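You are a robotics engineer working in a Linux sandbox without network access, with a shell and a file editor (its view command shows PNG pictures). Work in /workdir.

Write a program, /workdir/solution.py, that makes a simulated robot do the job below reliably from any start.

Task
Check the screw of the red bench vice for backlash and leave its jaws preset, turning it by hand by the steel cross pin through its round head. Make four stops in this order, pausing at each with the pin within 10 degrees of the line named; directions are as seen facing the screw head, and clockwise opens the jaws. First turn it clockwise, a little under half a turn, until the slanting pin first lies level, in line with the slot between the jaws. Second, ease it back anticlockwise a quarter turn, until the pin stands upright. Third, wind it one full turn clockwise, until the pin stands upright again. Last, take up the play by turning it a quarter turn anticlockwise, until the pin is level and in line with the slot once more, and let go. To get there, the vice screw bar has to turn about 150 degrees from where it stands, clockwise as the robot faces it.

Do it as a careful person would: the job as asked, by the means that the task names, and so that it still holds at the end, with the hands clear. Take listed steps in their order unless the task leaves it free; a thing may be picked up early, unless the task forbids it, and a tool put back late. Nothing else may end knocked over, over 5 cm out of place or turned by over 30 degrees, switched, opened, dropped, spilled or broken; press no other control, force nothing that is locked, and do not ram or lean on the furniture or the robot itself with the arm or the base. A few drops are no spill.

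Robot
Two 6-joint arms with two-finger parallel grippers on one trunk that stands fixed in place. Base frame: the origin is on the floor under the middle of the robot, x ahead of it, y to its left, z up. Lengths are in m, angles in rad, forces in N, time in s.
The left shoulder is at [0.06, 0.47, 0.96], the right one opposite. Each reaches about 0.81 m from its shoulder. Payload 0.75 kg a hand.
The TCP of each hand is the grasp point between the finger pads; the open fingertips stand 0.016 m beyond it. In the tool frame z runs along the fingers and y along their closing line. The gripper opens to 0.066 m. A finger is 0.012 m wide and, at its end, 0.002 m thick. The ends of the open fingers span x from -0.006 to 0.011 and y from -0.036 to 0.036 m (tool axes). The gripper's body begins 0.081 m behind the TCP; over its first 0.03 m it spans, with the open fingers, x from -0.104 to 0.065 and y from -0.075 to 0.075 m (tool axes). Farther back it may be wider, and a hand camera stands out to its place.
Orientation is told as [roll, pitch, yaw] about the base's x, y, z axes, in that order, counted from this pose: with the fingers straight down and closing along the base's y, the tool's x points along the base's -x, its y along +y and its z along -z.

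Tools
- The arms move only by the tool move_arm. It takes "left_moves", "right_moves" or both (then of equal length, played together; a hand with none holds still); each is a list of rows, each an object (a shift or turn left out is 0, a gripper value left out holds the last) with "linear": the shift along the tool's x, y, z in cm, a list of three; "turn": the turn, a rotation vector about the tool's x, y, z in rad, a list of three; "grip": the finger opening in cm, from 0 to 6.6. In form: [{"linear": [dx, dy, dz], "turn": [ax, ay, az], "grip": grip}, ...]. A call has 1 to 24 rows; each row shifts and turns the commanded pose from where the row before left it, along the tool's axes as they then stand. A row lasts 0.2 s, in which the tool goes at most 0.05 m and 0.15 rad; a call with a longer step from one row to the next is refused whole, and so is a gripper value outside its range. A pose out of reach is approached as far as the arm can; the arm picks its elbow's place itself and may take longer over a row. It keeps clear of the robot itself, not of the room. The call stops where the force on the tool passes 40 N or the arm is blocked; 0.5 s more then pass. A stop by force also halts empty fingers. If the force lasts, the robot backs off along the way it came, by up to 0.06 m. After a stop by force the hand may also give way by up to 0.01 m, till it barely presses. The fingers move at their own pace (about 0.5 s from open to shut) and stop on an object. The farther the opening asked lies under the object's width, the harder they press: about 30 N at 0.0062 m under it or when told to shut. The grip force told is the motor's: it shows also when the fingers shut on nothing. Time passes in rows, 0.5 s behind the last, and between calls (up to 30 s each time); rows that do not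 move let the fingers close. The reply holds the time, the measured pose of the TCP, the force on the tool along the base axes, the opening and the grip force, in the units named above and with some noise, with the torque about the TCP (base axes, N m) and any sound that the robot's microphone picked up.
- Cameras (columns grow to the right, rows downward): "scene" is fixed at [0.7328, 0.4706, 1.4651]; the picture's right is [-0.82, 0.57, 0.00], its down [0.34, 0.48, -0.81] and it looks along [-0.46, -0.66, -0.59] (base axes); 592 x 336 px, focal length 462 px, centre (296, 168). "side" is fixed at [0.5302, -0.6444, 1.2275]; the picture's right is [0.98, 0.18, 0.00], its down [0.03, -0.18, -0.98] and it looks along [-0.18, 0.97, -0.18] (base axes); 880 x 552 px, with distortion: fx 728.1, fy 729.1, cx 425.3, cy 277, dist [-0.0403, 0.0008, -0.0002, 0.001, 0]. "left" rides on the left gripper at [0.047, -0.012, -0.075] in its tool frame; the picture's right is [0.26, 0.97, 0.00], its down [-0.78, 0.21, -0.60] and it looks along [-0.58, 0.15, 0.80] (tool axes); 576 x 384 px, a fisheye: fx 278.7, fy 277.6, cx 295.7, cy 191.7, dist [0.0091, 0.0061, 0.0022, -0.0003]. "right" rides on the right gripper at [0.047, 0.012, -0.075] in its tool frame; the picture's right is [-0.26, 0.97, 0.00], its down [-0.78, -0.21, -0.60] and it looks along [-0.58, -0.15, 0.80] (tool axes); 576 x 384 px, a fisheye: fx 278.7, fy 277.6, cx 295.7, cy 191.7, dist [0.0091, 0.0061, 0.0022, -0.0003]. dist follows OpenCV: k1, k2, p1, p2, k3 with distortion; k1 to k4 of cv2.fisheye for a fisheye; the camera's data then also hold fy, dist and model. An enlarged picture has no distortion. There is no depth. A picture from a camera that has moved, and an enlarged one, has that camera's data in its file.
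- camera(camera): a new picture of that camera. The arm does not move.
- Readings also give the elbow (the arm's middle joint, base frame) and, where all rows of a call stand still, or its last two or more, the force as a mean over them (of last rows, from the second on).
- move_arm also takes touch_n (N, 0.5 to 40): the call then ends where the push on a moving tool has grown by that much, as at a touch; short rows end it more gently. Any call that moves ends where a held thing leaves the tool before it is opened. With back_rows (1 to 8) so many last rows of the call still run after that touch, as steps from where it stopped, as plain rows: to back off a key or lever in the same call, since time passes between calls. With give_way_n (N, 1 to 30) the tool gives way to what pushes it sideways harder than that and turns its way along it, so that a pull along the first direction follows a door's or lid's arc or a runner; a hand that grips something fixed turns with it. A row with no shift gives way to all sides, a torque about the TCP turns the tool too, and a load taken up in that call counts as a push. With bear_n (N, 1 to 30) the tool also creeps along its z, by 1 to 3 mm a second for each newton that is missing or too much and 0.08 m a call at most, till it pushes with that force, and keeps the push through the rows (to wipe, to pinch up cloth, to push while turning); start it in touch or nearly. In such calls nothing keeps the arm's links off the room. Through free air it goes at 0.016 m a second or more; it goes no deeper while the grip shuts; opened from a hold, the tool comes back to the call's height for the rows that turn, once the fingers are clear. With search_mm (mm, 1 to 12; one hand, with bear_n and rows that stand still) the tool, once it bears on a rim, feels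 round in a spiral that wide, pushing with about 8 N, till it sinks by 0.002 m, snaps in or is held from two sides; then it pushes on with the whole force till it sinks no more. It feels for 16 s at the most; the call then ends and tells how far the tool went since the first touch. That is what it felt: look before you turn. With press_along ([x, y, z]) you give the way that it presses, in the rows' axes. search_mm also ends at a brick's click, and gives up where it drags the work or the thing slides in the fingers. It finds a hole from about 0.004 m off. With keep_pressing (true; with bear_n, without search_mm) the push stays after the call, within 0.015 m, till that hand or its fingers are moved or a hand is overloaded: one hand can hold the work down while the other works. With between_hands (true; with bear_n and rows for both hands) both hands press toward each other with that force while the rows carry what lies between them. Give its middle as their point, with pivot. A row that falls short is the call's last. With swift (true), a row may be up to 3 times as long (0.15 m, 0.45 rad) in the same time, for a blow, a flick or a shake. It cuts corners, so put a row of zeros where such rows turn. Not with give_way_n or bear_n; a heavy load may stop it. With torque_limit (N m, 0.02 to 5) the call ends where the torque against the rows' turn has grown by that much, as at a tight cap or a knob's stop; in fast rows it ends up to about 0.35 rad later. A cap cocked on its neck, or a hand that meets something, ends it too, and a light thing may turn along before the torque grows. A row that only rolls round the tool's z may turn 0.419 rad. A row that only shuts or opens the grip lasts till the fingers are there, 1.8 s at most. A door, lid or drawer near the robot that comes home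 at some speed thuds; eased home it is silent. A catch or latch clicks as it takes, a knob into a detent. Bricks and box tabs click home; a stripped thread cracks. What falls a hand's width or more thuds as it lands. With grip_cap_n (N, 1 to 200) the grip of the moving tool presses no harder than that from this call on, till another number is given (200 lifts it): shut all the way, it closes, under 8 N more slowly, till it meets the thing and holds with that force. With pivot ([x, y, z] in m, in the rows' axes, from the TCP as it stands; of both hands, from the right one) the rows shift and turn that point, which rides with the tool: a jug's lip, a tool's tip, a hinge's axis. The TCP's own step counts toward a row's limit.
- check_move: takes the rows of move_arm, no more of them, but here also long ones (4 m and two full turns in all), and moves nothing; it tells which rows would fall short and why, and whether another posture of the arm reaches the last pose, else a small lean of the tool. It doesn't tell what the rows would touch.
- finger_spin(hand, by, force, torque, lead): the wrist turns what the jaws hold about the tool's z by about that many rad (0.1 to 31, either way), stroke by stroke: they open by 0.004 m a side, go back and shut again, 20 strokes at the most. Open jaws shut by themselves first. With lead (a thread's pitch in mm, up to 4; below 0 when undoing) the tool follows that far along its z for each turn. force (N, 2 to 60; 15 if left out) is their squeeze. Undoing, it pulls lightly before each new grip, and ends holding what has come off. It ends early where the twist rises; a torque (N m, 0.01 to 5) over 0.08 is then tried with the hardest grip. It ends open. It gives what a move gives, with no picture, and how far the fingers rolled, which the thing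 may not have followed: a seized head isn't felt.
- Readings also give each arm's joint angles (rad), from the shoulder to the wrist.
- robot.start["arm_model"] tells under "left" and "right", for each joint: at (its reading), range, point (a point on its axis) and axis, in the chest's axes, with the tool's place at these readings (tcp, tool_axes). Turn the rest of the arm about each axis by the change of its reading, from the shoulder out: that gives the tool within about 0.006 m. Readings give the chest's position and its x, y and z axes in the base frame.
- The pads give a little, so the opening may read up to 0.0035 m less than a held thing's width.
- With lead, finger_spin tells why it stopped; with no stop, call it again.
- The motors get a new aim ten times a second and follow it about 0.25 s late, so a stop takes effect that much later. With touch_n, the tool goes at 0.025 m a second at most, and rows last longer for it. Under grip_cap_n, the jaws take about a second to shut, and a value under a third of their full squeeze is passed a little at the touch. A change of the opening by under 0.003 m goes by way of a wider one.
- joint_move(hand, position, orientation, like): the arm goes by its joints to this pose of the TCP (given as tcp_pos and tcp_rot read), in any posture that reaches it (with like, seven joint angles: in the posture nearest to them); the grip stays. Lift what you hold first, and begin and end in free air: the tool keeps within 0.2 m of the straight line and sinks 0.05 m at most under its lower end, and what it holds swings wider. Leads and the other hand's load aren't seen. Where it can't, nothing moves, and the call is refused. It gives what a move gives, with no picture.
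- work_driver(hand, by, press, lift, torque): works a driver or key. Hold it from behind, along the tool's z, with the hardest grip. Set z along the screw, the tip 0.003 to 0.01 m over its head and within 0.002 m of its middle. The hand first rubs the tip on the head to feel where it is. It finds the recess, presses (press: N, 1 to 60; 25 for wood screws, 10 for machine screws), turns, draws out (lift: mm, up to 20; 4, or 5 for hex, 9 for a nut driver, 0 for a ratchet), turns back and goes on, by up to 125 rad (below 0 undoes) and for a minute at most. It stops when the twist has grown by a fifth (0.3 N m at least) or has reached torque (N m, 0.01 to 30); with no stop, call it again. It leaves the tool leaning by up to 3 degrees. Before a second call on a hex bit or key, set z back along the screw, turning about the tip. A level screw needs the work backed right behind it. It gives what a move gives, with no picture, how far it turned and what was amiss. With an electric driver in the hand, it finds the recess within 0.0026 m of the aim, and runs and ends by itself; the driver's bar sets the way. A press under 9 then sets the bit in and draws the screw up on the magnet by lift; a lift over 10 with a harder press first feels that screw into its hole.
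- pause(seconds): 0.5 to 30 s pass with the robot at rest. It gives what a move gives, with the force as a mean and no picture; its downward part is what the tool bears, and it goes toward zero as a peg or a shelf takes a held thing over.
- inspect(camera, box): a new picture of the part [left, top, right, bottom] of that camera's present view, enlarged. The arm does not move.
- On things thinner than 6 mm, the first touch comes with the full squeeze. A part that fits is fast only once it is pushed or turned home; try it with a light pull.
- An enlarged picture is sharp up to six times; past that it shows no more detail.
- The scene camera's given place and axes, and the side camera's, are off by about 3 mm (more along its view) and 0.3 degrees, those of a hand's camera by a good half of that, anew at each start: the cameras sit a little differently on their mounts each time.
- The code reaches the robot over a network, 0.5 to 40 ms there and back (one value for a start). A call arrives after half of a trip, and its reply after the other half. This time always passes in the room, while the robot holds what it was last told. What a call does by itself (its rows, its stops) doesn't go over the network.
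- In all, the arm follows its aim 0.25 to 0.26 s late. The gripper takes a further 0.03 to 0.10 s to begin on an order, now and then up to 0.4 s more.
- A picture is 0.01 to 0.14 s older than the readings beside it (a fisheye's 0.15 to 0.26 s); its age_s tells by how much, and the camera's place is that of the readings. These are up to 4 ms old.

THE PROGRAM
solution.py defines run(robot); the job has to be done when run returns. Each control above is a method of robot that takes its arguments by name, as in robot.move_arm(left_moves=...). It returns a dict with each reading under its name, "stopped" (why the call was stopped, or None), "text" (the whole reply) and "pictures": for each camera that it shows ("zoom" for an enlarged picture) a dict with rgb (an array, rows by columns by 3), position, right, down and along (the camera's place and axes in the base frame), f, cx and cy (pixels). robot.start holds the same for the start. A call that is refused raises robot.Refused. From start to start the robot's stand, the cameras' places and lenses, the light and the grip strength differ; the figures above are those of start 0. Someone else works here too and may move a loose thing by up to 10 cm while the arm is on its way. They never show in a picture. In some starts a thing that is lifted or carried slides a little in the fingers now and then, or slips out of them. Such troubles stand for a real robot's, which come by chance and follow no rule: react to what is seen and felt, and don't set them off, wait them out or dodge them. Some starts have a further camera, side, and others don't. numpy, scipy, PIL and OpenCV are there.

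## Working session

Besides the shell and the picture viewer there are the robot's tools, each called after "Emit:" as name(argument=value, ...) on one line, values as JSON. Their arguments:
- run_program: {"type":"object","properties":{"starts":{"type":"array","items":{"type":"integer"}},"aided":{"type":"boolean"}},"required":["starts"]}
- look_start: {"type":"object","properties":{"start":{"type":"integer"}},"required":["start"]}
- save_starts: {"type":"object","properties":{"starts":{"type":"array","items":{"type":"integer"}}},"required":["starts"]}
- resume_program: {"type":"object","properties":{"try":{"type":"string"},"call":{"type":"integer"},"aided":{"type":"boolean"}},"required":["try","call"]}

Start 0 reads:
clock: 0.0
left_tcp_pos: [0.2693, 0.1093, 1.1064]
left_tcp_rot: [0.012, 0.007, 0.0]
left_wrist_force: [-0.1, -1.0, 0.4]
left_torque: [0.04, 0.06, -0.04]
left_finger_gap: 0.0659
left_finger_force: 0.2
left_joint angles: [1.045, 0.236, 0.0, 1.107, 0.0, 1.813, 1.044]
left_elbow: [0.1213, 0.3609, 1.2368]
right_tcp_pos: [0.2708, -0.1034, 1.1066]
right_tcp_rot: [-0.011, 0.005, -0.002]
right_wrist_force: [-0.6, -0.3, 0.0]
right_torque: [0.07, -0.04, -0.02]
right_finger_gap: 0.0657
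right_finger_force: 0.2
right_joint angles: [1.049, 0.257, 0.0, 1.075, 0.0, 1.822, 1.049]
right_elbow: [0.1269, -0.3551, 1.2356]
chest position: [0.0001, 0.0, 0.9602]
chest axes: [[1.0, 0.0, 0.0], [0.0, 1.0, 0.0], [0.0, 0.0, 1.0]]
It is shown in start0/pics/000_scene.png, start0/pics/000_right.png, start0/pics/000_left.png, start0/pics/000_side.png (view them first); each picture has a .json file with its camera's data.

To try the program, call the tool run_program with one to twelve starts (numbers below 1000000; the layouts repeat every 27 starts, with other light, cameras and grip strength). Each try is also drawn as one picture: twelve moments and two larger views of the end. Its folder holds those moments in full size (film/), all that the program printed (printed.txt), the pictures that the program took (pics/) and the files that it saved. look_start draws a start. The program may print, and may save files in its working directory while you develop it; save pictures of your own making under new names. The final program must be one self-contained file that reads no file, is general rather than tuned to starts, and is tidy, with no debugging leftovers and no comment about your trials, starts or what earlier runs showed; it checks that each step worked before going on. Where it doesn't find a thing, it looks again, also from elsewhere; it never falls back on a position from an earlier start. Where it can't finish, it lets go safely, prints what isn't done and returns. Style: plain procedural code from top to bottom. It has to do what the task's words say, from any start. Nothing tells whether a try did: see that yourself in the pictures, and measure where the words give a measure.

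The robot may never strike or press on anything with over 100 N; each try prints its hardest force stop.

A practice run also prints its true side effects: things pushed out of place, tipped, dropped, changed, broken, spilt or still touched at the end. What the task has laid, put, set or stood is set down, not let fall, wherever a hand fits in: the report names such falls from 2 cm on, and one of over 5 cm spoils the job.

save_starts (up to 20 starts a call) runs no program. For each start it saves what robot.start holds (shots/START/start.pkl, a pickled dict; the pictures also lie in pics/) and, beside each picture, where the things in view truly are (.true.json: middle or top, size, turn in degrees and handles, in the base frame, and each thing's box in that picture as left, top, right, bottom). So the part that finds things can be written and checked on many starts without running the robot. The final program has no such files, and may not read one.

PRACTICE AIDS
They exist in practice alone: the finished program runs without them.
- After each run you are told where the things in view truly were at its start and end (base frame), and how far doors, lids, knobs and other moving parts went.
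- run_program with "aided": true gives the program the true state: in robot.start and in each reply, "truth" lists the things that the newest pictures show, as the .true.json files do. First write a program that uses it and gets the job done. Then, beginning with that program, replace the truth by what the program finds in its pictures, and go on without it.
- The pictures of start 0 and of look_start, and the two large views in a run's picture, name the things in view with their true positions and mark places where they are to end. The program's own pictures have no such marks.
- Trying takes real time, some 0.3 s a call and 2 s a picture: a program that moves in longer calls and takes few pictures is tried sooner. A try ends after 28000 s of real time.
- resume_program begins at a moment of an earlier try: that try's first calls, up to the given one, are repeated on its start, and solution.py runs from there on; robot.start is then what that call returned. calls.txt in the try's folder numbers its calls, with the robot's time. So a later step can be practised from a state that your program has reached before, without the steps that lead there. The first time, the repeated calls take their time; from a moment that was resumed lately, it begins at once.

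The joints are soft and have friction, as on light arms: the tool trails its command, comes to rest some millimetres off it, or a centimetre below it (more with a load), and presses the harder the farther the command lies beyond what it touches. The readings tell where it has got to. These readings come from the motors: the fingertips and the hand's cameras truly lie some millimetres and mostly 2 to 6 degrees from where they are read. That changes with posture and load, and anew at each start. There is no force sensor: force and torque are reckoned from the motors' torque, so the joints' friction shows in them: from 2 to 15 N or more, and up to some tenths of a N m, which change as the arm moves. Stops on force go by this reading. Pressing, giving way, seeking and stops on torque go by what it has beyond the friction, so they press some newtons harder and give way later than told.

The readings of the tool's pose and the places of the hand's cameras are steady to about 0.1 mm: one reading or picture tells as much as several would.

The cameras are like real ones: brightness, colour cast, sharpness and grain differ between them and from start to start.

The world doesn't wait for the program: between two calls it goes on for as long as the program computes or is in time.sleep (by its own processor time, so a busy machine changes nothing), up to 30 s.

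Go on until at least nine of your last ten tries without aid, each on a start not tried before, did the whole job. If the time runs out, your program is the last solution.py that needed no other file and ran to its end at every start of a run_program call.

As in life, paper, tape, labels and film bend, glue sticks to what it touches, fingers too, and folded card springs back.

```bash
cd /workdir; ls -laR . | head -60; for f in start0/pics/*.json; do echo $f; cat $f; echo; done; nproc; python3 -c "import cv2, numpy, scipy; print(cv2.__version__, numpy.__version__, scipy.__version__)"
```

```text
.:
total 16
drwxr-xr-x  4 agent agent 4096 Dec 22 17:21 .
drwxr-xr-x 22 root  root  4096 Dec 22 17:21 ..
drwxr-xr-x  2 agent agent 4096 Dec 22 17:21 pics
drwxr-xr-x  3 agent agent 4096 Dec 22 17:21 start0

./pics:
total 8
drwxr-xr-x 2 agent agent 4096 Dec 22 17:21 .
drwxr-xr-x 4 agent agent 4096 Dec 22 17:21 ..

./start0:
total 12
drwxr-xr-x 3 agent agent 4096 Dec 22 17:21 .
drwxr-xr-x 4 agent agent 4096 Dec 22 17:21 ..
drwxr-xr-x 2 agent agent 4096 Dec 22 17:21 pics

./start0/pics:
total 1388
drwxr-xr-x 2 agent agent   4096 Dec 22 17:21 .
drwxr-xr-x 3 agent agent   4096 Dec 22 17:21 ..
-rw-r--r-- 1 agent agent    271 Jan  1  1970 000_left.json
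-rw-r--r-- 1 agent agent 257673 Jan  1  1970 000_left.png
-rw-r--r-- 1 agent agent    276 Jan  1  1970 000_right.json
-rw-r--r-- 1 agent agent 284703 Jan  1  1970 000_right.png
-rw-r--r-- 1 agent agent    198 Jan  1  1970 000_scene.json
-rw-r--r-- 1 agent agent 255168 Jan  1  1970 000_scene.png
-rw-r--r-- 1 agent agent    274 Jan  1  1970 000_side.json
-rw-r--r-- 1 agent agent 590069 Jan  1  1970 000_side.png
start0/pics/000_left.json
{"position": [0.2229, 0.096, 1.1822], "right": [-0.2548, 0.967, 0.013], "down": [0.7795, 0.1973, 0.5946], "along": [0.5723, 0.1616, -0.8039], "f": 278.7, "cx": 295.7, "cy": 191.7, "fy": 277.6, "dist": [0.0091, 0.0061, 0.0022, -0.0003], "model": "fisheye", "age_s": 0.251}
start0/pics/000_right.json
{"position": [0.2243, -0.0906, 1.1832], "right": [0.2579, 0.9661, -0.0107], "down": [0.7778, -0.2009, 0.5954], "along": [0.5731, -0.162, -0.8034], "f": 278.7, "cx": 295.7, "cy": 191.7, "fy": 277.6, "dist": [0.0091, 0.0061, 0.0022, -0.0003], "model": "fisheye", "age_s": 0.228}
start0/pics/000_scene.json
{"position": [0.7328, 0.4706, 1.4651], "right": [-0.8187, 0.5742, 0.0], "down": [0.3401, 0.4849, -0.8057], "along": [-0.4627, -0.6596, -0.5923], "f": 461.6, "cx": 296.0, "cy": 168.0, "age_s": 0.089}
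start0/pics/000_side.json
{"position": [0.5302, -0.6444, 1.2275], "right": [0.983, 0.1838, 0.0], "down": [0.0337, -0.1804, -0.983], "along": [-0.1807, 0.9663, -0.1835], "f": 728.1, "cx": 425.3, "cy": 277.0, "fy": 729.1, "dist": [-0.0403, 0.0008, -0.0002, 0.001, 0], "model": "radial", "age_s": 0.081}
2
4.12.0 2.3.5 1.16.1
```

View /workdir/start0/pics/000_scene.png

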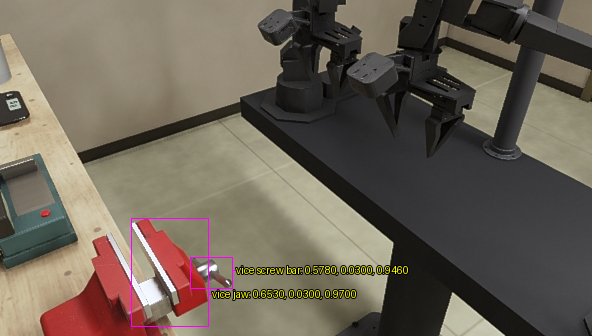

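View /workdir/start0/pics/000_right.png

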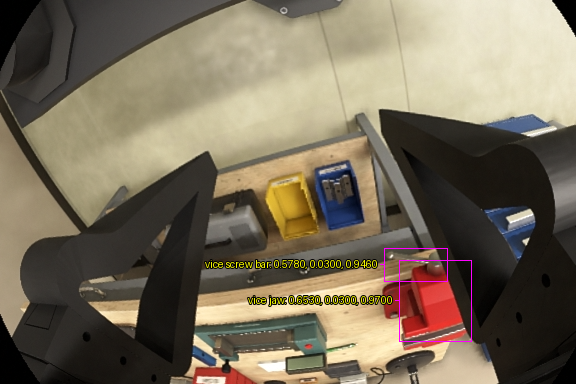

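View /workdir/start0/pics/000_left.png

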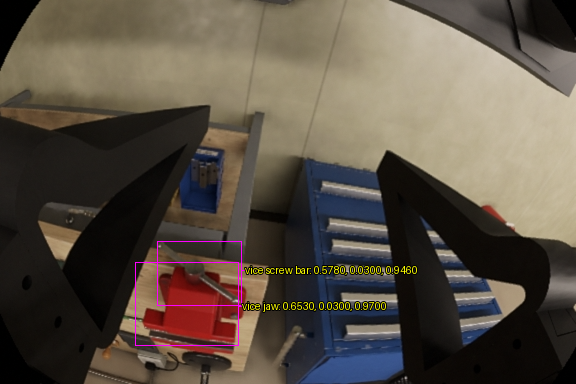

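View /workdir/start0/pics/000_side.png

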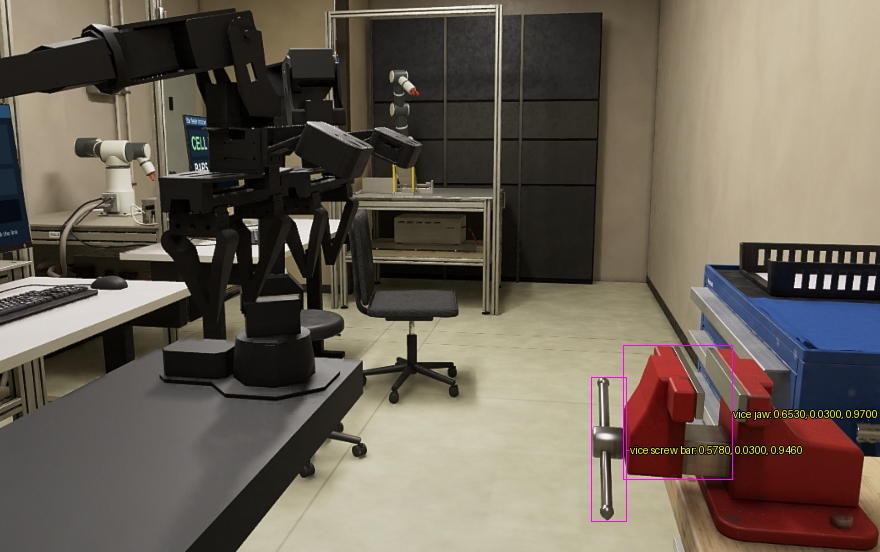

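Emit:
save_starts(starts=[0,1,2,3,4,5,6,7,8,9,10,11,12,13])

```text
shots/0: start.pkl, pics/000_scene.true.json, pics/000_right.true.json, pics/000_left.true.json, pics/000_side.true.json
shots/1: start.pkl, pics/000_scene.true.json, pics/000_right.true.json, pics/000_left.true.json, pics/000_side.true.json
shots/2: start.pkl, pics/000_scene.true.json, pics/000_right.true.json, pics/000_left.true.json, pics/000_side.true.json
shots/3: start.pkl, pics/000_scene.true.json, pics/000_right.true.json, pics/000_left.true.json, pics/000_side.true.json
shots/4: start.pkl, pics/000_scene.true.json, pics/000_right.true.json, pics/000_left.true.json, pics/000_side.true.json
shots/5: start.pkl, pics/000_scene.true.json, pics/000_right.true.json, pics/000_left.true.json, pics/000_side.true.json
shots/6: start.pkl, pics/000_scene.true.json, pics/000_right.true.json, pics/000_left.true.json, pics/000_side.true.json
shots/7: start.pkl, pics/000_scene.true.json, pics/000_right.true.json, pics/000_left.true.json, pics/000_side.true.json
shots/8: start.pkl, pics/000_scene.true.json, pics/000_right.true.json, pics/000_left.true.json, pics/000_side.true.json
shots/9: start.pkl, pics/000_scene.true.json, pics/000_right.true.json, pics/000_left.true.json, pics/000_side.true.json
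shots/10: start.pkl, pics/000_scene.true.json, pics/000_right.true.json, pics/000_left.true.json, pics/000_side.true.json
shots/11: start.pkl, pics/000_scene.true.json, pics/000_right.true.json, pics/000_left.true.json, pics/000_side.true.json
shots/12: start.pkl, pics/000_scene.true.json, pics/000_right.true.json, pics/000_left.true.json, pics/000_side.true.json
shots/13: start.pkl, pics/000_scene.true.json, pics/000_right.true.json, pics/000_left.true.json, pics/000_side.true.json
```

```bash
cd /workdir; ls shots/0 shots/0/pics; for f in shots/0/pics/*.true.json; do echo $f; cat $f; echo; done; python3 -c "
import pickle, pprint
d=pickle.load(open('shots/0/start.pkl','rb'))
for k,v in d.items():
    if k=='pictures':
        for c,p in v.items(): print(c,{a:(b.shape if a=='rgb' else b) for a,b in p.items()})
    else:
        print(k); pprint.pprint(v, width=200)
"
```

```text
shots/0:
pics
start.pkl

shots/0/pics:
000_left.json
000_left.png
000_left.true.json
000_right.json
000_right.png
000_right.true.json
000_scene.json
000_scene.png
000_scene.true.json
000_side.json
000_side.png
000_side.true.json
shots/0/pics/000_left.true.json
{"time_s": 0.0, "things": [{"name": "vice screw bar", "centre": [0.578, 0.03, 0.946], "handles": [[0.576, 0.03, 0.946]], "moves": "turns", "axis": [1.0, 0.0, 0.0], "pivot": [0.594, 0.03, 0.946], "now": 1470.0, "shut_open": [0.0, 200.0], "box": [157, 241, 241, 305]}, {"name": "vice jaw", "centre": [0.653, 0.03, 0.97], "moves": "slides", "axis": [-1.0, 0.0, 0.0], "now": 0.0245, "shut_open": [0.0, 0.08], "box": [135, 262, 238, 345]}]}
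shots/0/pics/000_right.true.json
{"time_s": 0.0, "things": [{"name": "vice screw bar", "centre": [0.578, 0.03, 0.946], "handles": [[0.576, 0.03, 0.946]], "moves": "turns", "axis": [1.0, 0.0, 0.0], "pivot": [0.594, 0.03, 0.946], "now": 1470.0, "shut_open": [0.0, 200.0], "box": [384, 248, 447, 281]}, {"name": "vice jaw", "centre": [0.653, 0.03, 0.97], "moves": "slides", "axis": [-1.0, 0.0, 0.0], "now": 0.0245, "shut_open": [0.0, 0.08], "box": [399, 260, 471, 341]}]}
shots/0/pics/000_scene.true.json
{"time_s": 0.0, "things": [{"name": "vice screw bar", "centre": [0.578, 0.03, 0.946], "handles": [[0.576, 0.03, 0.946]], "moves": "turns", "axis": [1.0, 0.0, 0.0], "pivot": [0.594, 0.03, 0.946], "now": 1470.0, "shut_open": [0.0, 200.0], "box": [190, 257, 232, 288]}, {"name": "vice jaw", "centre": [0.653, 0.03, 0.97], "moves": "slides", "axis": [-1.0, 0.0, 0.0], "now": 0.0245, "shut_open": [0.0, 0.08], "box": [131, 218, 208, 326]}]}
shots/0/pics/000_side.true.json
{"time_s": 0.0, "things": [{"name": "vice screw bar", "centre": [0.578, 0.03, 0.946], "handles": [[0.576, 0.03, 0.946]], "moves": "turns", "axis": [1.0, 0.0, 0.0], "pivot": [0.594, 0.03, 0.946], "now": 1470.0, "shut_open": [0.0, 200.0], "box": [591, 377, 626, 521]}, {"name": "vice jaw", "centre": [0.653, 0.03, 0.97], "moves": "slides", "axis": [-1.0, 0.0, 0.0], "now": 0.0245, "shut_open": [0.0, 0.08], "box": [623, 345, 732, 479]}]}
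stopped
None
text
('clock: 0.0\n'
 'left_tcp_pos: [0.2693, 0.1093, 1.1064]\n'
 'left_tcp_rot: [0.012, 0.007, 0.0]\n'
 'left_wrist_force: [-0.1, -1.0, 0.4]\n'
 'left_torque: [0.04, 0.06, -0.04]\n'
 'left_finger_gap: 0.0659\n'
 'left_finger_force: 0.2\n'
 'left_joint angles: [1.045, 0.236, 0.0, 1.107, 0.0, 1.813, 1.044]\n'
 'left_elbow: [0.1213, 0.3609, 1.2368]\n'
 'right_tcp_pos: [0.2708, -0.1034, 1.1066]\n'
 'right_tcp_rot: [-0.011, 0.005, -0.002]\n'
 'right_wrist_force: [-0.6, -0.3, 0.0]\n'
 'right_torque: [0.07, -0.04, -0.02]\n'
 'right_finger_gap: 0.0657\n'
 'right_finger_force: 0.2\n'
 'right_joint angles: [1.049, 0.257, 0.0, 1.075, 0.0, 1.822, 1.049]\n'
 'right_elbow: [0.1269, -0.3551, 1.2356]\n'
 'chest position: [0.0001, 0.0, 0.9602]\n'
 'chest axes: [[1.0, 0.0, 0.0], [0.0, 1.0, 0.0], [0.0, 0.0, 1.0]]')
clock
0.0
left_tcp_pos
[0.2693, 0.1093, 1.1064]
left_tcp_rot
[0.012, 0.007, 0.0]
left_wrist_force
[-0.1, -1.0, 0.4]
left_torque
[0.04, 0.06, -0.04]
left_finger_gap
0.0659
left_finger_force
0.2
left_joint angles
[1.045, 0.236, 0.0, 1.107, 0.0, 1.813, 1.044]
left_elbow
[0.1213, 0.3609, 1.2368]
right_tcp_pos
[0.2708, -0.1034, 1.1066]
right_tcp_rot
[-0.011, 0.005, -0.002]
right_wrist_force
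[-0.6, -0.3, 0.0]
right_torque
[0.07, -0.04, -0.02]
right_finger_gap
0.0657
right_finger_force
0.2
right_joint angles
[1.049, 0.257, 0.0, 1.075, 0.0, 1.822, 1.049]
right_elbow
[0.1269, -0.3551, 1.2356]
chest position
[0.0001, 0.0, 0.9602]
chest axes
[[1.0, 0.0, 0.0], [0.0, 1.0, 0.0], [0.0, 0.0, 1.0]]
scene {'position': array([0.7328, 0.4706, 1.4651]), 'right': array([-0.8187,  0.5742,  0.    ]), 'down': array([ 0.3401,  0.4849, -0.8057]), 'along': array([-0.4627, -0.6596, -0.5923]), 'f': 461.6, 'cx': 296.0, 'cy': 168.0, 'age_s': 0.089, 'rgb': (336, 592, 3)}
right {'position': array([ 0.2243, -0.0906,  1.1832]), 'right': array([ 0.2579,  0.9661, -0.0107]), 'down': array([ 0.7778, -0.2009,  0.5954]), 'along': array([ 0.5731, -0.162 , -0.8034]), 'f': 278.7, 'cx': 295.7, 'cy': 191.7, 'fy': 277.6, 'dist': array([ 0.0091,  0.0061,  0.0022, -0.0003]), 'model': 'fisheye', 'age_s': 0.228, 'rgb': (384, 576, 3)}
left {'position': array([0.2229, 0.096 , 1.1822]), 'right': array([-0.2548,  0.967 ,  0.013 ]), 'down': array([0.7795, 0.1973, 0.5946]), 'along': array([ 0.5723,  0.1616, -0.8039]), 'f': 278.7, 'cx': 295.7, 'cy': 191.7, 'fy': 277.6, 'dist': array([ 0.0091,  0.0061,  0.0022, -0.0003]), 'model': 'fisheye', 'age_s': 0.251, 'rgb': (384, 576, 3)}
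side {'position': array([ 0.5302, -0.6444,  1.2275]), 'right': array([0.983 , 0.1838, 0.    ]), 'down': array([ 0.0337, -0.1804, -0.983 ]), 'along': array([-0.1807,  0.9663, -0.1835]), 'f': 728.1, 'cx': 425.3, 'cy': 277.0, 'fy': 729.1, 'dist': array([-0.0403,  0.0008, -0.0002,  0.001 ,  0.    ]), 'model': 'radial', 'age_s': 0.081, 'rgb': (552, 880, 3)}
arm_model
{'left': {'at': [1.04545, 0.23492, 0.0, 1.10671, 0.0007, 1.8141, 1.04441],
          'axis': [[0.0, 0.0, -1.0], [0.8652, 0.5014, 0.0], [0.0, 0.0, 0.0], [0.8652, 0.5014, 0.0], [-0.4883, 0.8426, -0.2272], [0.8653, 0.5013, -0.0007], [0.0076, -0.0118, 0.9999]],
          'point': [[0.06, 0.47, -0.048], [0.06, 0.47, 0.0], [0.06, 0.47, 0.0], [0.1241, 0.3595, 0.2779], [0.2217, 0.191, 0.3233], [0.2706, 0.1067, 0.3461], [0.2698, 0.1079, 0.2413]],
          'range': [[-3.05433, 3.05433], [-1.81514, 1.22173], [0.0, 0.0], [0.03491, 3.10669], [-3.05433, 3.05433], [-1.8326, 2.19911], [-3.05433, 3.05433]],
          'slides': [False, False, False, False, False, False, False],
          'tcp': [0.2691, 0.1091, 0.1463],
          'tool_axes': [[-1.0, 0.0005, 0.0069], [0.0006, 0.9999, 0.0118], [-0.0068, 0.0118, -0.9999]]},
 'right': {'at': [1.04894, 0.25656, 0.0, 1.07442, 0.0, 1.82195, 1.04947],
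           'axis': [[0.0, 0.0, 1.0], [-0.8669, 0.4984, 0.0], [0.0, 0.0, 0.0], [-0.8669, 0.4984, 0.0], [0.4842, 0.8421, 0.2374], [-0.8669, 0.4984, 0.0001], [-0.0058, -0.0099, -0.9999]],
           'point': [[0.06, -0.47, -0.0481], [0.06, -0.47, 0.0], [0.06, -0.47, 0.0], [0.1267, -0.3541, 0.2751], [0.2235, -0.1856, 0.3226], [0.2719, -0.1014, 0.3463], [0.2713, -0.1025, 0.2416]],
           'range': [[-3.05433, 3.05433], [-1.81514, 1.22173], [0.0, 0.0], [0.03491, 3.10669], [-3.05433, 3.05433], [-1.8326, 2.19911], [-3.05433, 3.05433]],
           'slides': [False, False, False, False, False, False, False],
           'tcp': [0.2708, -0.1034, 0.1466],
           'tool_axes': [[-1.0, 0.0012, 0.005], [0.0012, 1.0, -0.0099], [-0.005, -0.0099, -0.9999]]}}
```

Emit:
save_starts(starts=[14,15,16,17,18,19,20,21,22,23,24,25,26])

```text
shots/14: start.pkl, pics/000_scene.true.json, pics/000_right.true.json, pics/000_left.true.json, pics/000_side.true.json
shots/15: start.pkl, pics/000_scene.true.json, pics/000_right.true.json, pics/000_left.true.json, pics/000_side.true.json
shots/16: start.pkl, pics/000_scene.true.json, pics/000_right.true.json, pics/000_left.true.json, pics/000_side.true.json
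shots/17: start.pkl, pics/000_scene.true.json, pics/000_right.true.json, pics/000_left.true.json, pics/000_side.true.json
shots/18: start.pkl, pics/000_scene.true.json, pics/000_right.true.json, pics/000_left.true.json, pics/000_side.true.json
shots/19: start.pkl, pics/000_scene.true.json, pics/000_right.true.json, pics/000_left.true.json, pics/000_side.true.json
shots/20: start.pkl, pics/000_scene.true.json, pics/000_right.true.json, pics/000_left.true.json, pics/000_side.true.json
shots/21: start.pkl, pics/000_scene.true.json, pics/000_right.true.json, pics/000_left.true.json, pics/000_side.true.json
shots/22: start.pkl, pics/000_scene.true.json, pics/000_right.true.json, pics/000_left.true.json, pics/000_side.true.json
shots/23: start.pkl, pics/000_scene.true.json, pics/000_right.true.json, pics/000_left.true.json, pics/000_side.true.json
shots/24: start.pkl, pics/000_scene.true.json, pics/000_right.true.json, pics/000_left.true.json, pics/000_side.true.json
shots/25: start.pkl, pics/000_scene.true.json, pics/000_right.true.json, pics/000_left.true.json, pics/000_side.true.json
shots/26: start.pkl, pics/000_scene.true.json, pics/000_right.true.json, pics/000_left.true.json, pics/000_side.true.json
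```

```bash
cd /workdir; cat > summ.py <<'E'
import pickle, json, glob, sys, os
import numpy as np
for s in sorted(int(os.path.basename(p)) for p in glob.glob('shots/*')):
    d=pickle.load(open(f'shots/{s}/start.pkl','rb'))
    things={}
    cams=[]
    for f in glob.glob(f'shots/{s}/pics/*.true.json'):
        t=json.load(open(f))['things']
        if any(x['name']=='vice screw bar' for x in t): cams.append(f.split('_')[-1].split('.')[0])
        for x in t: things[x['name']]=x
    b=things.get('vice screw bar',{}); j=things.get('vice jaw',{})
    print(s, list(d['pictures']), sorted(cams), b.get('centre'), b.get('axis'), b.get('pivot'), b.get('now'), j.get('centre'), j.get('now'), d['chest position'], d['left_tcp_pos'], [k for k in things if 'vice' not in k])
E
python3 summ.py
```

```text
0 ['scene', 'right', 'left', 'side'] ['left', 'right', 'scene', 'side'] [0.578, 0.03, 0.946] [1.0, 0.0, 0.0] [0.594, 0.03, 0.946] 1470.0 [0.653, 0.03, 0.97] 0.0245 [0.0001, 0.0, 0.9602] [0.2693, 0.1093, 1.1064] []
1 ['scene', 'right', 'left', 'side'] ['left', 'right', 'scene', 'side'] [0.578, -0.02, 0.946] [1.0, 0.0, 0.0] [0.594, -0.02, 0.946] 1470.0 [0.653, -0.02, 0.97] 0.0245 [-0.0, -0.0002, 0.9599] [0.2776, 0.0864, 1.107] []
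2 ['scene', 'right', 'left', 'side'] ['left', 'right', 'scene', 'side'] [0.578, -0.07, 0.946] [1.0, 0.0, 0.0] [0.594, -0.07, 0.946] 1470.0 [0.653, -0.07, 0.97] 0.0245 [0.0002, 0.0002, 0.96] [0.277, 0.0868, 1.1069] []
3 ['scene', 'right', 'left', 'side'] ['left', 'right', 'scene', 'side'] [0.578, 0.03, 0.946] [1.0, 0.0, 0.0] [0.594, 0.03, 0.946] 1470.0 [0.653, 0.03, 0.97] 0.0245 [0.0001, -0.0001, 0.9601] [0.3125, 0.1672, 1.1281] []
4 ['scene', 'right', 'left', 'side'] ['left', 'right', 'scene', 'side'] [0.578, -0.02, 0.946] [1.0, 0.0, 0.0] [0.594, -0.02, 0.946] 1470.0 [0.653, -0.02, 0.97] 0.0245 [0.0001, -0.0, 0.96] [0.268, 0.1109, 1.1075] []
5 ['scene', 'right', 'left', 'side'] ['left', 'right', 'scene', 'side'] [0.578, -0.07, 0.946] [1.0, 0.0, 0.0] [0.594, -0.07, 0.946] 1470.0 [0.653, -0.07, 0.97] 0.0245 [-0.0002, 0.0, 0.9599] [0.2792, 0.0804, 1.1066] []
6 ['scene', 'right', 'left', 'side'] ['left', 'right', 'scene', 'side'] [0.578, 0.03, 0.946] [1.0, 0.0, 0.0] [0.594, 0.03, 0.946] 1470.0 [0.653, 0.03, 0.97] 0.0245 [-0.0, -0.0001, 0.9598] [0.3146, 0.1637, 1.1066] []
7 ['scene', 'right', 'left', 'side'] ['left', 'right', 'scene', 'side'] [0.578, -0.02, 0.946] [1.0, 0.0, 0.0] [0.594, -0.02, 0.946] 1470.0 [0.653, -0.02, 0.97] 0.0245 [-0.0, 0.0001, 0.9599] [0.2691, 0.1096, 1.1065] []
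8 ['scene', 'right', 'left', 'side'] ['left', 'right', 'scene', 'side'] [0.578, -0.07, 0.946] [1.0, 0.0, 0.0] [0.594, -0.07, 0.946] 1470.0 [0.653, -0.07, 0.97] 0.0245 [0.0, -0.0001, 0.96] [0.2811, 0.0736, 1.1065] []
9 ['scene', 'right', 'left', 'side'] ['left', 'right', 'scene', 'side'] [0.578, 0.03, 0.946] [1.0, 0.0, 0.0] [0.594, 0.03, 0.946] 1470.0 [0.653, 0.03, 0.97] 0.0245 [-0.0001, 0.0001, 0.9599] [0.2705, 0.1063, 1.1069] []
10 ['scene', 'right', 'left', 'side'] ['left', 'right', 'scene', 'side'] [0.578, -0.02, 0.946] [1.0, 0.0, 0.0] [0.594, -0.02, 0.946] 1470.0 [0.653, -0.02, 0.97] 0.0245 [0.0, -0.0001, 0.9599] [0.2726, 0.1007, 1.1067] []
11 ['scene', 'right', 'left', 'side'] ['left', 'right', 'scene', 'side'] [0.578, -0.07, 0.946] [1.0, 0.0, 0.0] [0.594, -0.07, 0.946] 1470.0 [0.653, -0.07, 0.97] 0.0245 [0.0001, 0.0, 0.9598] [0.2811, 0.0727, 1.1305] []
12 ['scene', 'right', 'left', 'side'] ['left', 'right', 'scene', 'side'] [0.578, 0.03, 0.946] [1.0, 0.0, 0.0] [0.594, 0.03, 0.946] 1470.0 [0.653, 0.03, 0.97] 0.0245 [0.0001, -0.0001, 0.9599] [0.3083, 0.175, 1.1073] []
13 ['scene', 'right', 'left', 'side'] ['left', 'right', 'scene', 'side'] [0.578, -0.02, 0.946] [1.0, 0.0, 0.0] [0.594, -0.02, 0.946] 1470.0 [0.653, -0.02, 0.97] 0.0245 [0.0001, 0.0001, 0.9602] [0.2625, 0.1243, 1.1427] []
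14 ['scene', 'right', 'left', 'side'] ['left', 'right', 'scene', 'side'] [0.578, -0.07, 0.946] [1.0, 0.0, 0.0] [0.594, -0.07, 0.946] 1470.0 [0.653, -0.07, 0.97] 0.0245 [-0.0, -0.0002, 0.9601] [0.2774, 0.0863, 1.1065] []
15 ['scene', 'right', 'left', 'side'] ['left', 'right', 'scene', 'side'] [0.578, 0.03, 0.946] [1.0, 0.0, 0.0] [0.594, 0.03, 0.946] 1470.0 [0.653, 0.03, 0.97] 0.0245 [0.0002, 0.0, 0.96] [0.2696, 0.1083, 1.1066] []
16 ['scene', 'right', 'left', 'side'] ['left', 'right', 'scene', 'side'] [0.578, -0.02, 0.946] [1.0, 0.0, 0.0] [0.594, -0.02, 0.946] 1470.0 [0.653, -0.02, 0.97] 0.0245 [-0.0001, 0.0001, 0.9601] [0.2675, 0.1125, 1.1062] []
17 ['scene', 'right', 'left', 'side'] ['left', 'right', 'scene', 'side'] [0.578, -0.07, 0.946] [1.0, 0.0, 0.0] [0.594, -0.07, 0.946] 1470.0 [0.653, -0.07, 0.97] 0.0245 [0.0001, 0.0001, 0.96] [0.2775, 0.0859, 1.1279] []
18 ['scene', 'right', 'left', 'side'] ['left', 'right', 'scene', 'side'] [0.578, 0.03, 0.946] [1.0, 0.0, 0.0] [0.594, 0.03, 0.946] 1470.0 [0.653, 0.03, 0.97] 0.0245 [-0.0001, -0.0, 0.9601] [0.3131, 0.1666, 1.1379] []
19 ['scene', 'right', 'left', 'side'] ['left', 'right', 'scene', 'side'] [0.578, -0.02, 0.946] [1.0, 0.0, 0.0] [0.594, -0.02, 0.946] 1470.0 [0.653, -0.02, 0.97] 0.0245 [-0.0001, -0.0002, 0.96] [0.2657, 0.1172, 1.1435] []
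20 ['scene', 'right', 'left', 'side'] ['left', 'right', 'scene', 'side'] [0.578, -0.07, 0.946] [1.0, 0.0, 0.0] [0.594, -0.07, 0.946] 1470.0 [0.653, -0.07, 0.97] 0.0245 [-0.0001, 0.0, 0.9599] [0.2809, 0.0736, 1.1066] []
21 ['scene', 'right', 'left', 'side'] ['left', 'right', 'scene', 'side'] [0.578, -0.02, 0.946] [1.0, 0.0, 0.0] [0.594, -0.02, 0.946] 1470.0 [0.653, -0.02, 0.97] 0.0245 [-0.0001, -0.0001, 0.96] [0.2716, 0.1026, 1.1072] []
22 ['scene', 'right', 'left', 'side'] ['left', 'right', 'scene', 'side'] [0.578, -0.07, 0.946] [1.0, 0.0, 0.0] [0.594, -0.07, 0.946] 1470.0 [0.653, -0.07, 0.97] 0.0245 [-0.0001, -0.0, 0.9599] [0.2846, 0.0588, 1.1052] []
23 ['scene', 'right', 'left', 'side'] ['left', 'right', 'scene', 'side'] [0.578, -0.02, 0.946] [1.0, 0.0, 0.0] [0.594, -0.02, 0.946] 1470.0 [0.653, -0.02, 0.97] 0.0245 [0.0, -0.0001, 0.9599] [0.2666, 0.1157, 1.1067] []
24 ['scene', 'right', 'left', 'side'] ['left', 'right', 'scene', 'side'] [0.578, -0.07, 0.946] [1.0, 0.0, 0.0] [0.594, -0.07, 0.946] 1470.0 [0.653, -0.07, 0.97] 0.0245 [0.0, -0.0001, 0.9599] [0.2836, 0.0626, 1.1067] []
25 ['scene', 'right', 'left', 'side'] ['left', 'right', 'scene', 'side'] [0.578, -0.07, 0.946] [1.0, 0.0, 0.0] [0.594, -0.07, 0.946] 1470.0 [0.653, -0.07, 0.97] 0.0245 [0.0002, 0.0002, 0.9601] [0.2729, 0.0994, 1.1072] []
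26 ['scene', 'right', 'left', 'side'] ['left', 'right', 'scene', 'side'] [0.578, -0.07, 0.946] [1.0, 0.0, 0.0] [0.594, -0.07, 0.946] 1470.0 [0.653, -0.07, 0.97] 0.0245 [0.0, -0.0, 0.96] [0.2705, 0.1065, 1.1067] []
```

```bash
cd /workdir; mkdir -p my; cat > mont.py <<'E'
import pickle, sys, numpy as np, cv2
cam=sys.argv[1]; starts=[int(x) for x in sys.argv[3:]]
ims=[]
for s in starts:
    d=pickle.load(open(f'shots/{s}/start.pkl','rb'))
    im=d['pictures'][cam]['rgb'].copy()
    im=cv2.resize(im,(480,int(480*im.shape[0]/im.shape[1])),interpolation=cv2.INTER_AREA)
    cv2.putText(im,str(s),(5,20),0,0.7,(255,255,0),2)
    ims.append(im)
while len(ims)%4: ims.append(np.zeros_like(ims[0]))
M=np.vstack([np.hstack(ims[i:i+4]) for i in range(0,len(ims),4)])
cv2.imwrite(sys.argv[2],M[:,:,::-1])
E
python3 mont.py scene my/m_scene.png $(seq 0 15); python3 mont.py left my/m_left.png $(seq 0 11);  python3 - <<'E'
import pickle
for s in range(27):
    d=pickle.load(open(f'/workdir/shots/{s}/start.pkl','rb'))
    p=d['pictures']
    print(s,p['scene']['position'],p['scene']['f'],p['side']['position'],p['left']['f'],p['left']['cx'],p['left']['cy'],d['arm_model']['left']['point'][1], d['right_tcp_pos'])
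E
```

```text
0 [0.7328 0.4706 1.4651] 461.6 [ 0.5302 -0.6444  1.2275] 278.7 295.7 191.7 [0.06, 0.47, 0.0] [0.2708, -0.1034, 1.1066]
1 [ 0.82   -0.1923  1.605 ] 461.6 [0.7857 0.5294 1.2515] 278.7 295.7 191.7 [0.06, 0.47, 0.0] [0.2677, -0.1133, 1.1068]
2 [0.6875 0.4053 1.504 ] 461.6 [ 0.6678 -0.6632  1.2086] 278.7 295.7 191.7 [0.06, 0.47, 0.0] [0.2921, -0.2005, 1.1082]
3 [ 0.7273 -0.2798  1.5935] 461.6 [0.1344 0.6056 1.3043] 278.7 295.7 191.7 [0.06, 0.47, 0.0] [0.2814, -0.0727, 1.1068]
4 [0.7572 0.2478 1.6234] 461.6 [ 0.7379 -0.5828  1.1941] 278.7 295.7 191.7 [0.06, 0.47, 0.0] [0.2699, -0.1067, 1.1067]
5 [ 0.7698 -0.2894  1.6132] 461.6 [ 0.3759 -0.6829  1.2624] 278.7 295.7 191.7 [0.06, 0.47, 0.0] [0.2561, -0.1351, 1.1432]
6 [0.6553 0.4797 1.5337] 461.6 [ 0.7119 -0.5293  1.3274] 278.7 295.7 191.7 [0.06, 0.47, 0.0] [0.2665, -0.1139, 1.1075]
7 [ 0.6837 -0.4465  1.5297] 461.6 [0.7585 0.5606 1.2175] 278.7 295.7 191.7 [0.06, 0.47, 0.0] [0.2632, -0.1214, 1.1076]
8 [ 0.5856 -0.5269  1.5304] 461.6 [0.8166 0.4553 1.2978] 278.7 295.7 191.7 [0.06, 0.47, 0.0] [0.3097, -0.1725, 1.1071]
9 [0.8478 0.3035 1.5249] 461.6 [ 0.7055 -0.9401  1.3207] 278.7 295.7 191.7 [0.06, 0.47, 0.0] [0.2766, -0.0878, 1.107]
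10 [0.8232 0.1678 1.6044] 461.6 [ 0.6554 -0.6195  1.2497] 278.7 295.7 191.7 [0.06, 0.47, 0.0] [0.2615, -0.1261, 1.1069]
11 [0.7413 0.3272 1.5708] 461.6 [ 0.7364 -0.58    1.3272] 278.7 295.7 191.7 [0.06, 0.47, 0.0] [0.2587, -0.1304, 1.1073]
12 [0.8531 0.0768 1.6077] 461.6 [ 0.7518 -0.5101  1.3209] 278.7 295.7 191.7 [0.06, 0.47, 0.0] [0.2654, -0.118, 1.1379]
13 [ 0.7183 -0.2629  1.6354] 461.6 [0.4047 0.6461 1.3179] 278.7 295.7 191.7 [0.06, 0.47, 0.0] [0.2695, -0.1066, 1.1069]
14 [0.7631 0.3777 1.5219] 461.6 [ 0.7769 -0.5821  1.2172] 278.7 295.7 191.7 [0.06, 0.47, 0.0] [0.2613, -0.1262, 1.107]
15 [0.8722 0.1845 1.5637] 461.6 [ 0.7328 -0.5449  1.2976] 278.7 295.7 191.7 [0.06, 0.47, 0.0] [0.2786, -0.0796, 1.1067]
16 [ 0.8022 -0.2826  1.5708] 461.6 [0.854  0.4738 1.2967] 278.7 295.7 191.7 [0.06, 0.47, 0.0] [0.2678, -0.1108, 1.1068]
17 [0.6549 0.4731 1.4522] 461.6 [ 0.6165 -0.6734  1.1988] 278.7 295.7 191.7 [0.06, 0.47, 0.0] [0.3088, -0.1747, 1.1071]
18 [ 0.6632 -0.4233  1.5108] 461.6 [0.7399 0.6096 1.2511] 278.7 295.7 191.7 [0.06, 0.47, 0.0] [0.2787, -0.0809, 1.1059]
19 [0.696  0.4924 1.4545] 461.6 [ 0.6242 -0.6362  1.1935] 278.7 295.7 191.7 [0.06, 0.47, 0.0] [0.2621, -0.125, 1.1066]
20 [ 0.6333 -0.3829  1.6346] 461.6 [ 0.2501 -0.6725  1.2291] 278.7 295.7 191.7 [0.06, 0.47, 0.0] [0.3112, -0.1698, 1.1068]
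21 [0.7087 0.3774 1.5696] 461.6 [ 0.7613 -0.534   1.3195] 278.7 295.7 191.7 [0.06, 0.47, 0.0] [0.2703, -0.1056, 1.1363]
22 [0.8175 0.1258 1.6006] 461.6 [ 0.8296 -0.54    1.3372] 278.7 295.7 191.7 [0.06, 0.47, 0.0] [0.3023, -0.1855, 1.1077]
23 [ 0.8346 -0.3671  1.4803] 461.6 [0.8586 0.8584 1.4267] 278.7 295.7 191.7 [0.06, 0.47, 0.0] [0.2635, -0.1218, 1.1078]
24 [ 0.8272 -0.3045  1.5618] 461.6 [ 0.7757 -0.9549  1.3694] 278.7 295.7 191.7 [0.06, 0.47, 0.0] [0.2649, -0.119, 1.1287]
25 [ 0.8168 -0.2259  1.6061] 461.6 [0.7435 0.5551 1.2713] 278.7 295.7 191.7 [0.06, 0.47, 0.0] [0.2581, -0.1321, 1.1075]
26 [0.6352 0.5071 1.4847] 461.6 [ 0.6344 -0.6314  1.2613] 278.7 295.7 191.7 [0.06, 0.47, 0.0] [0.2633, -0.1218, 1.1072]
```

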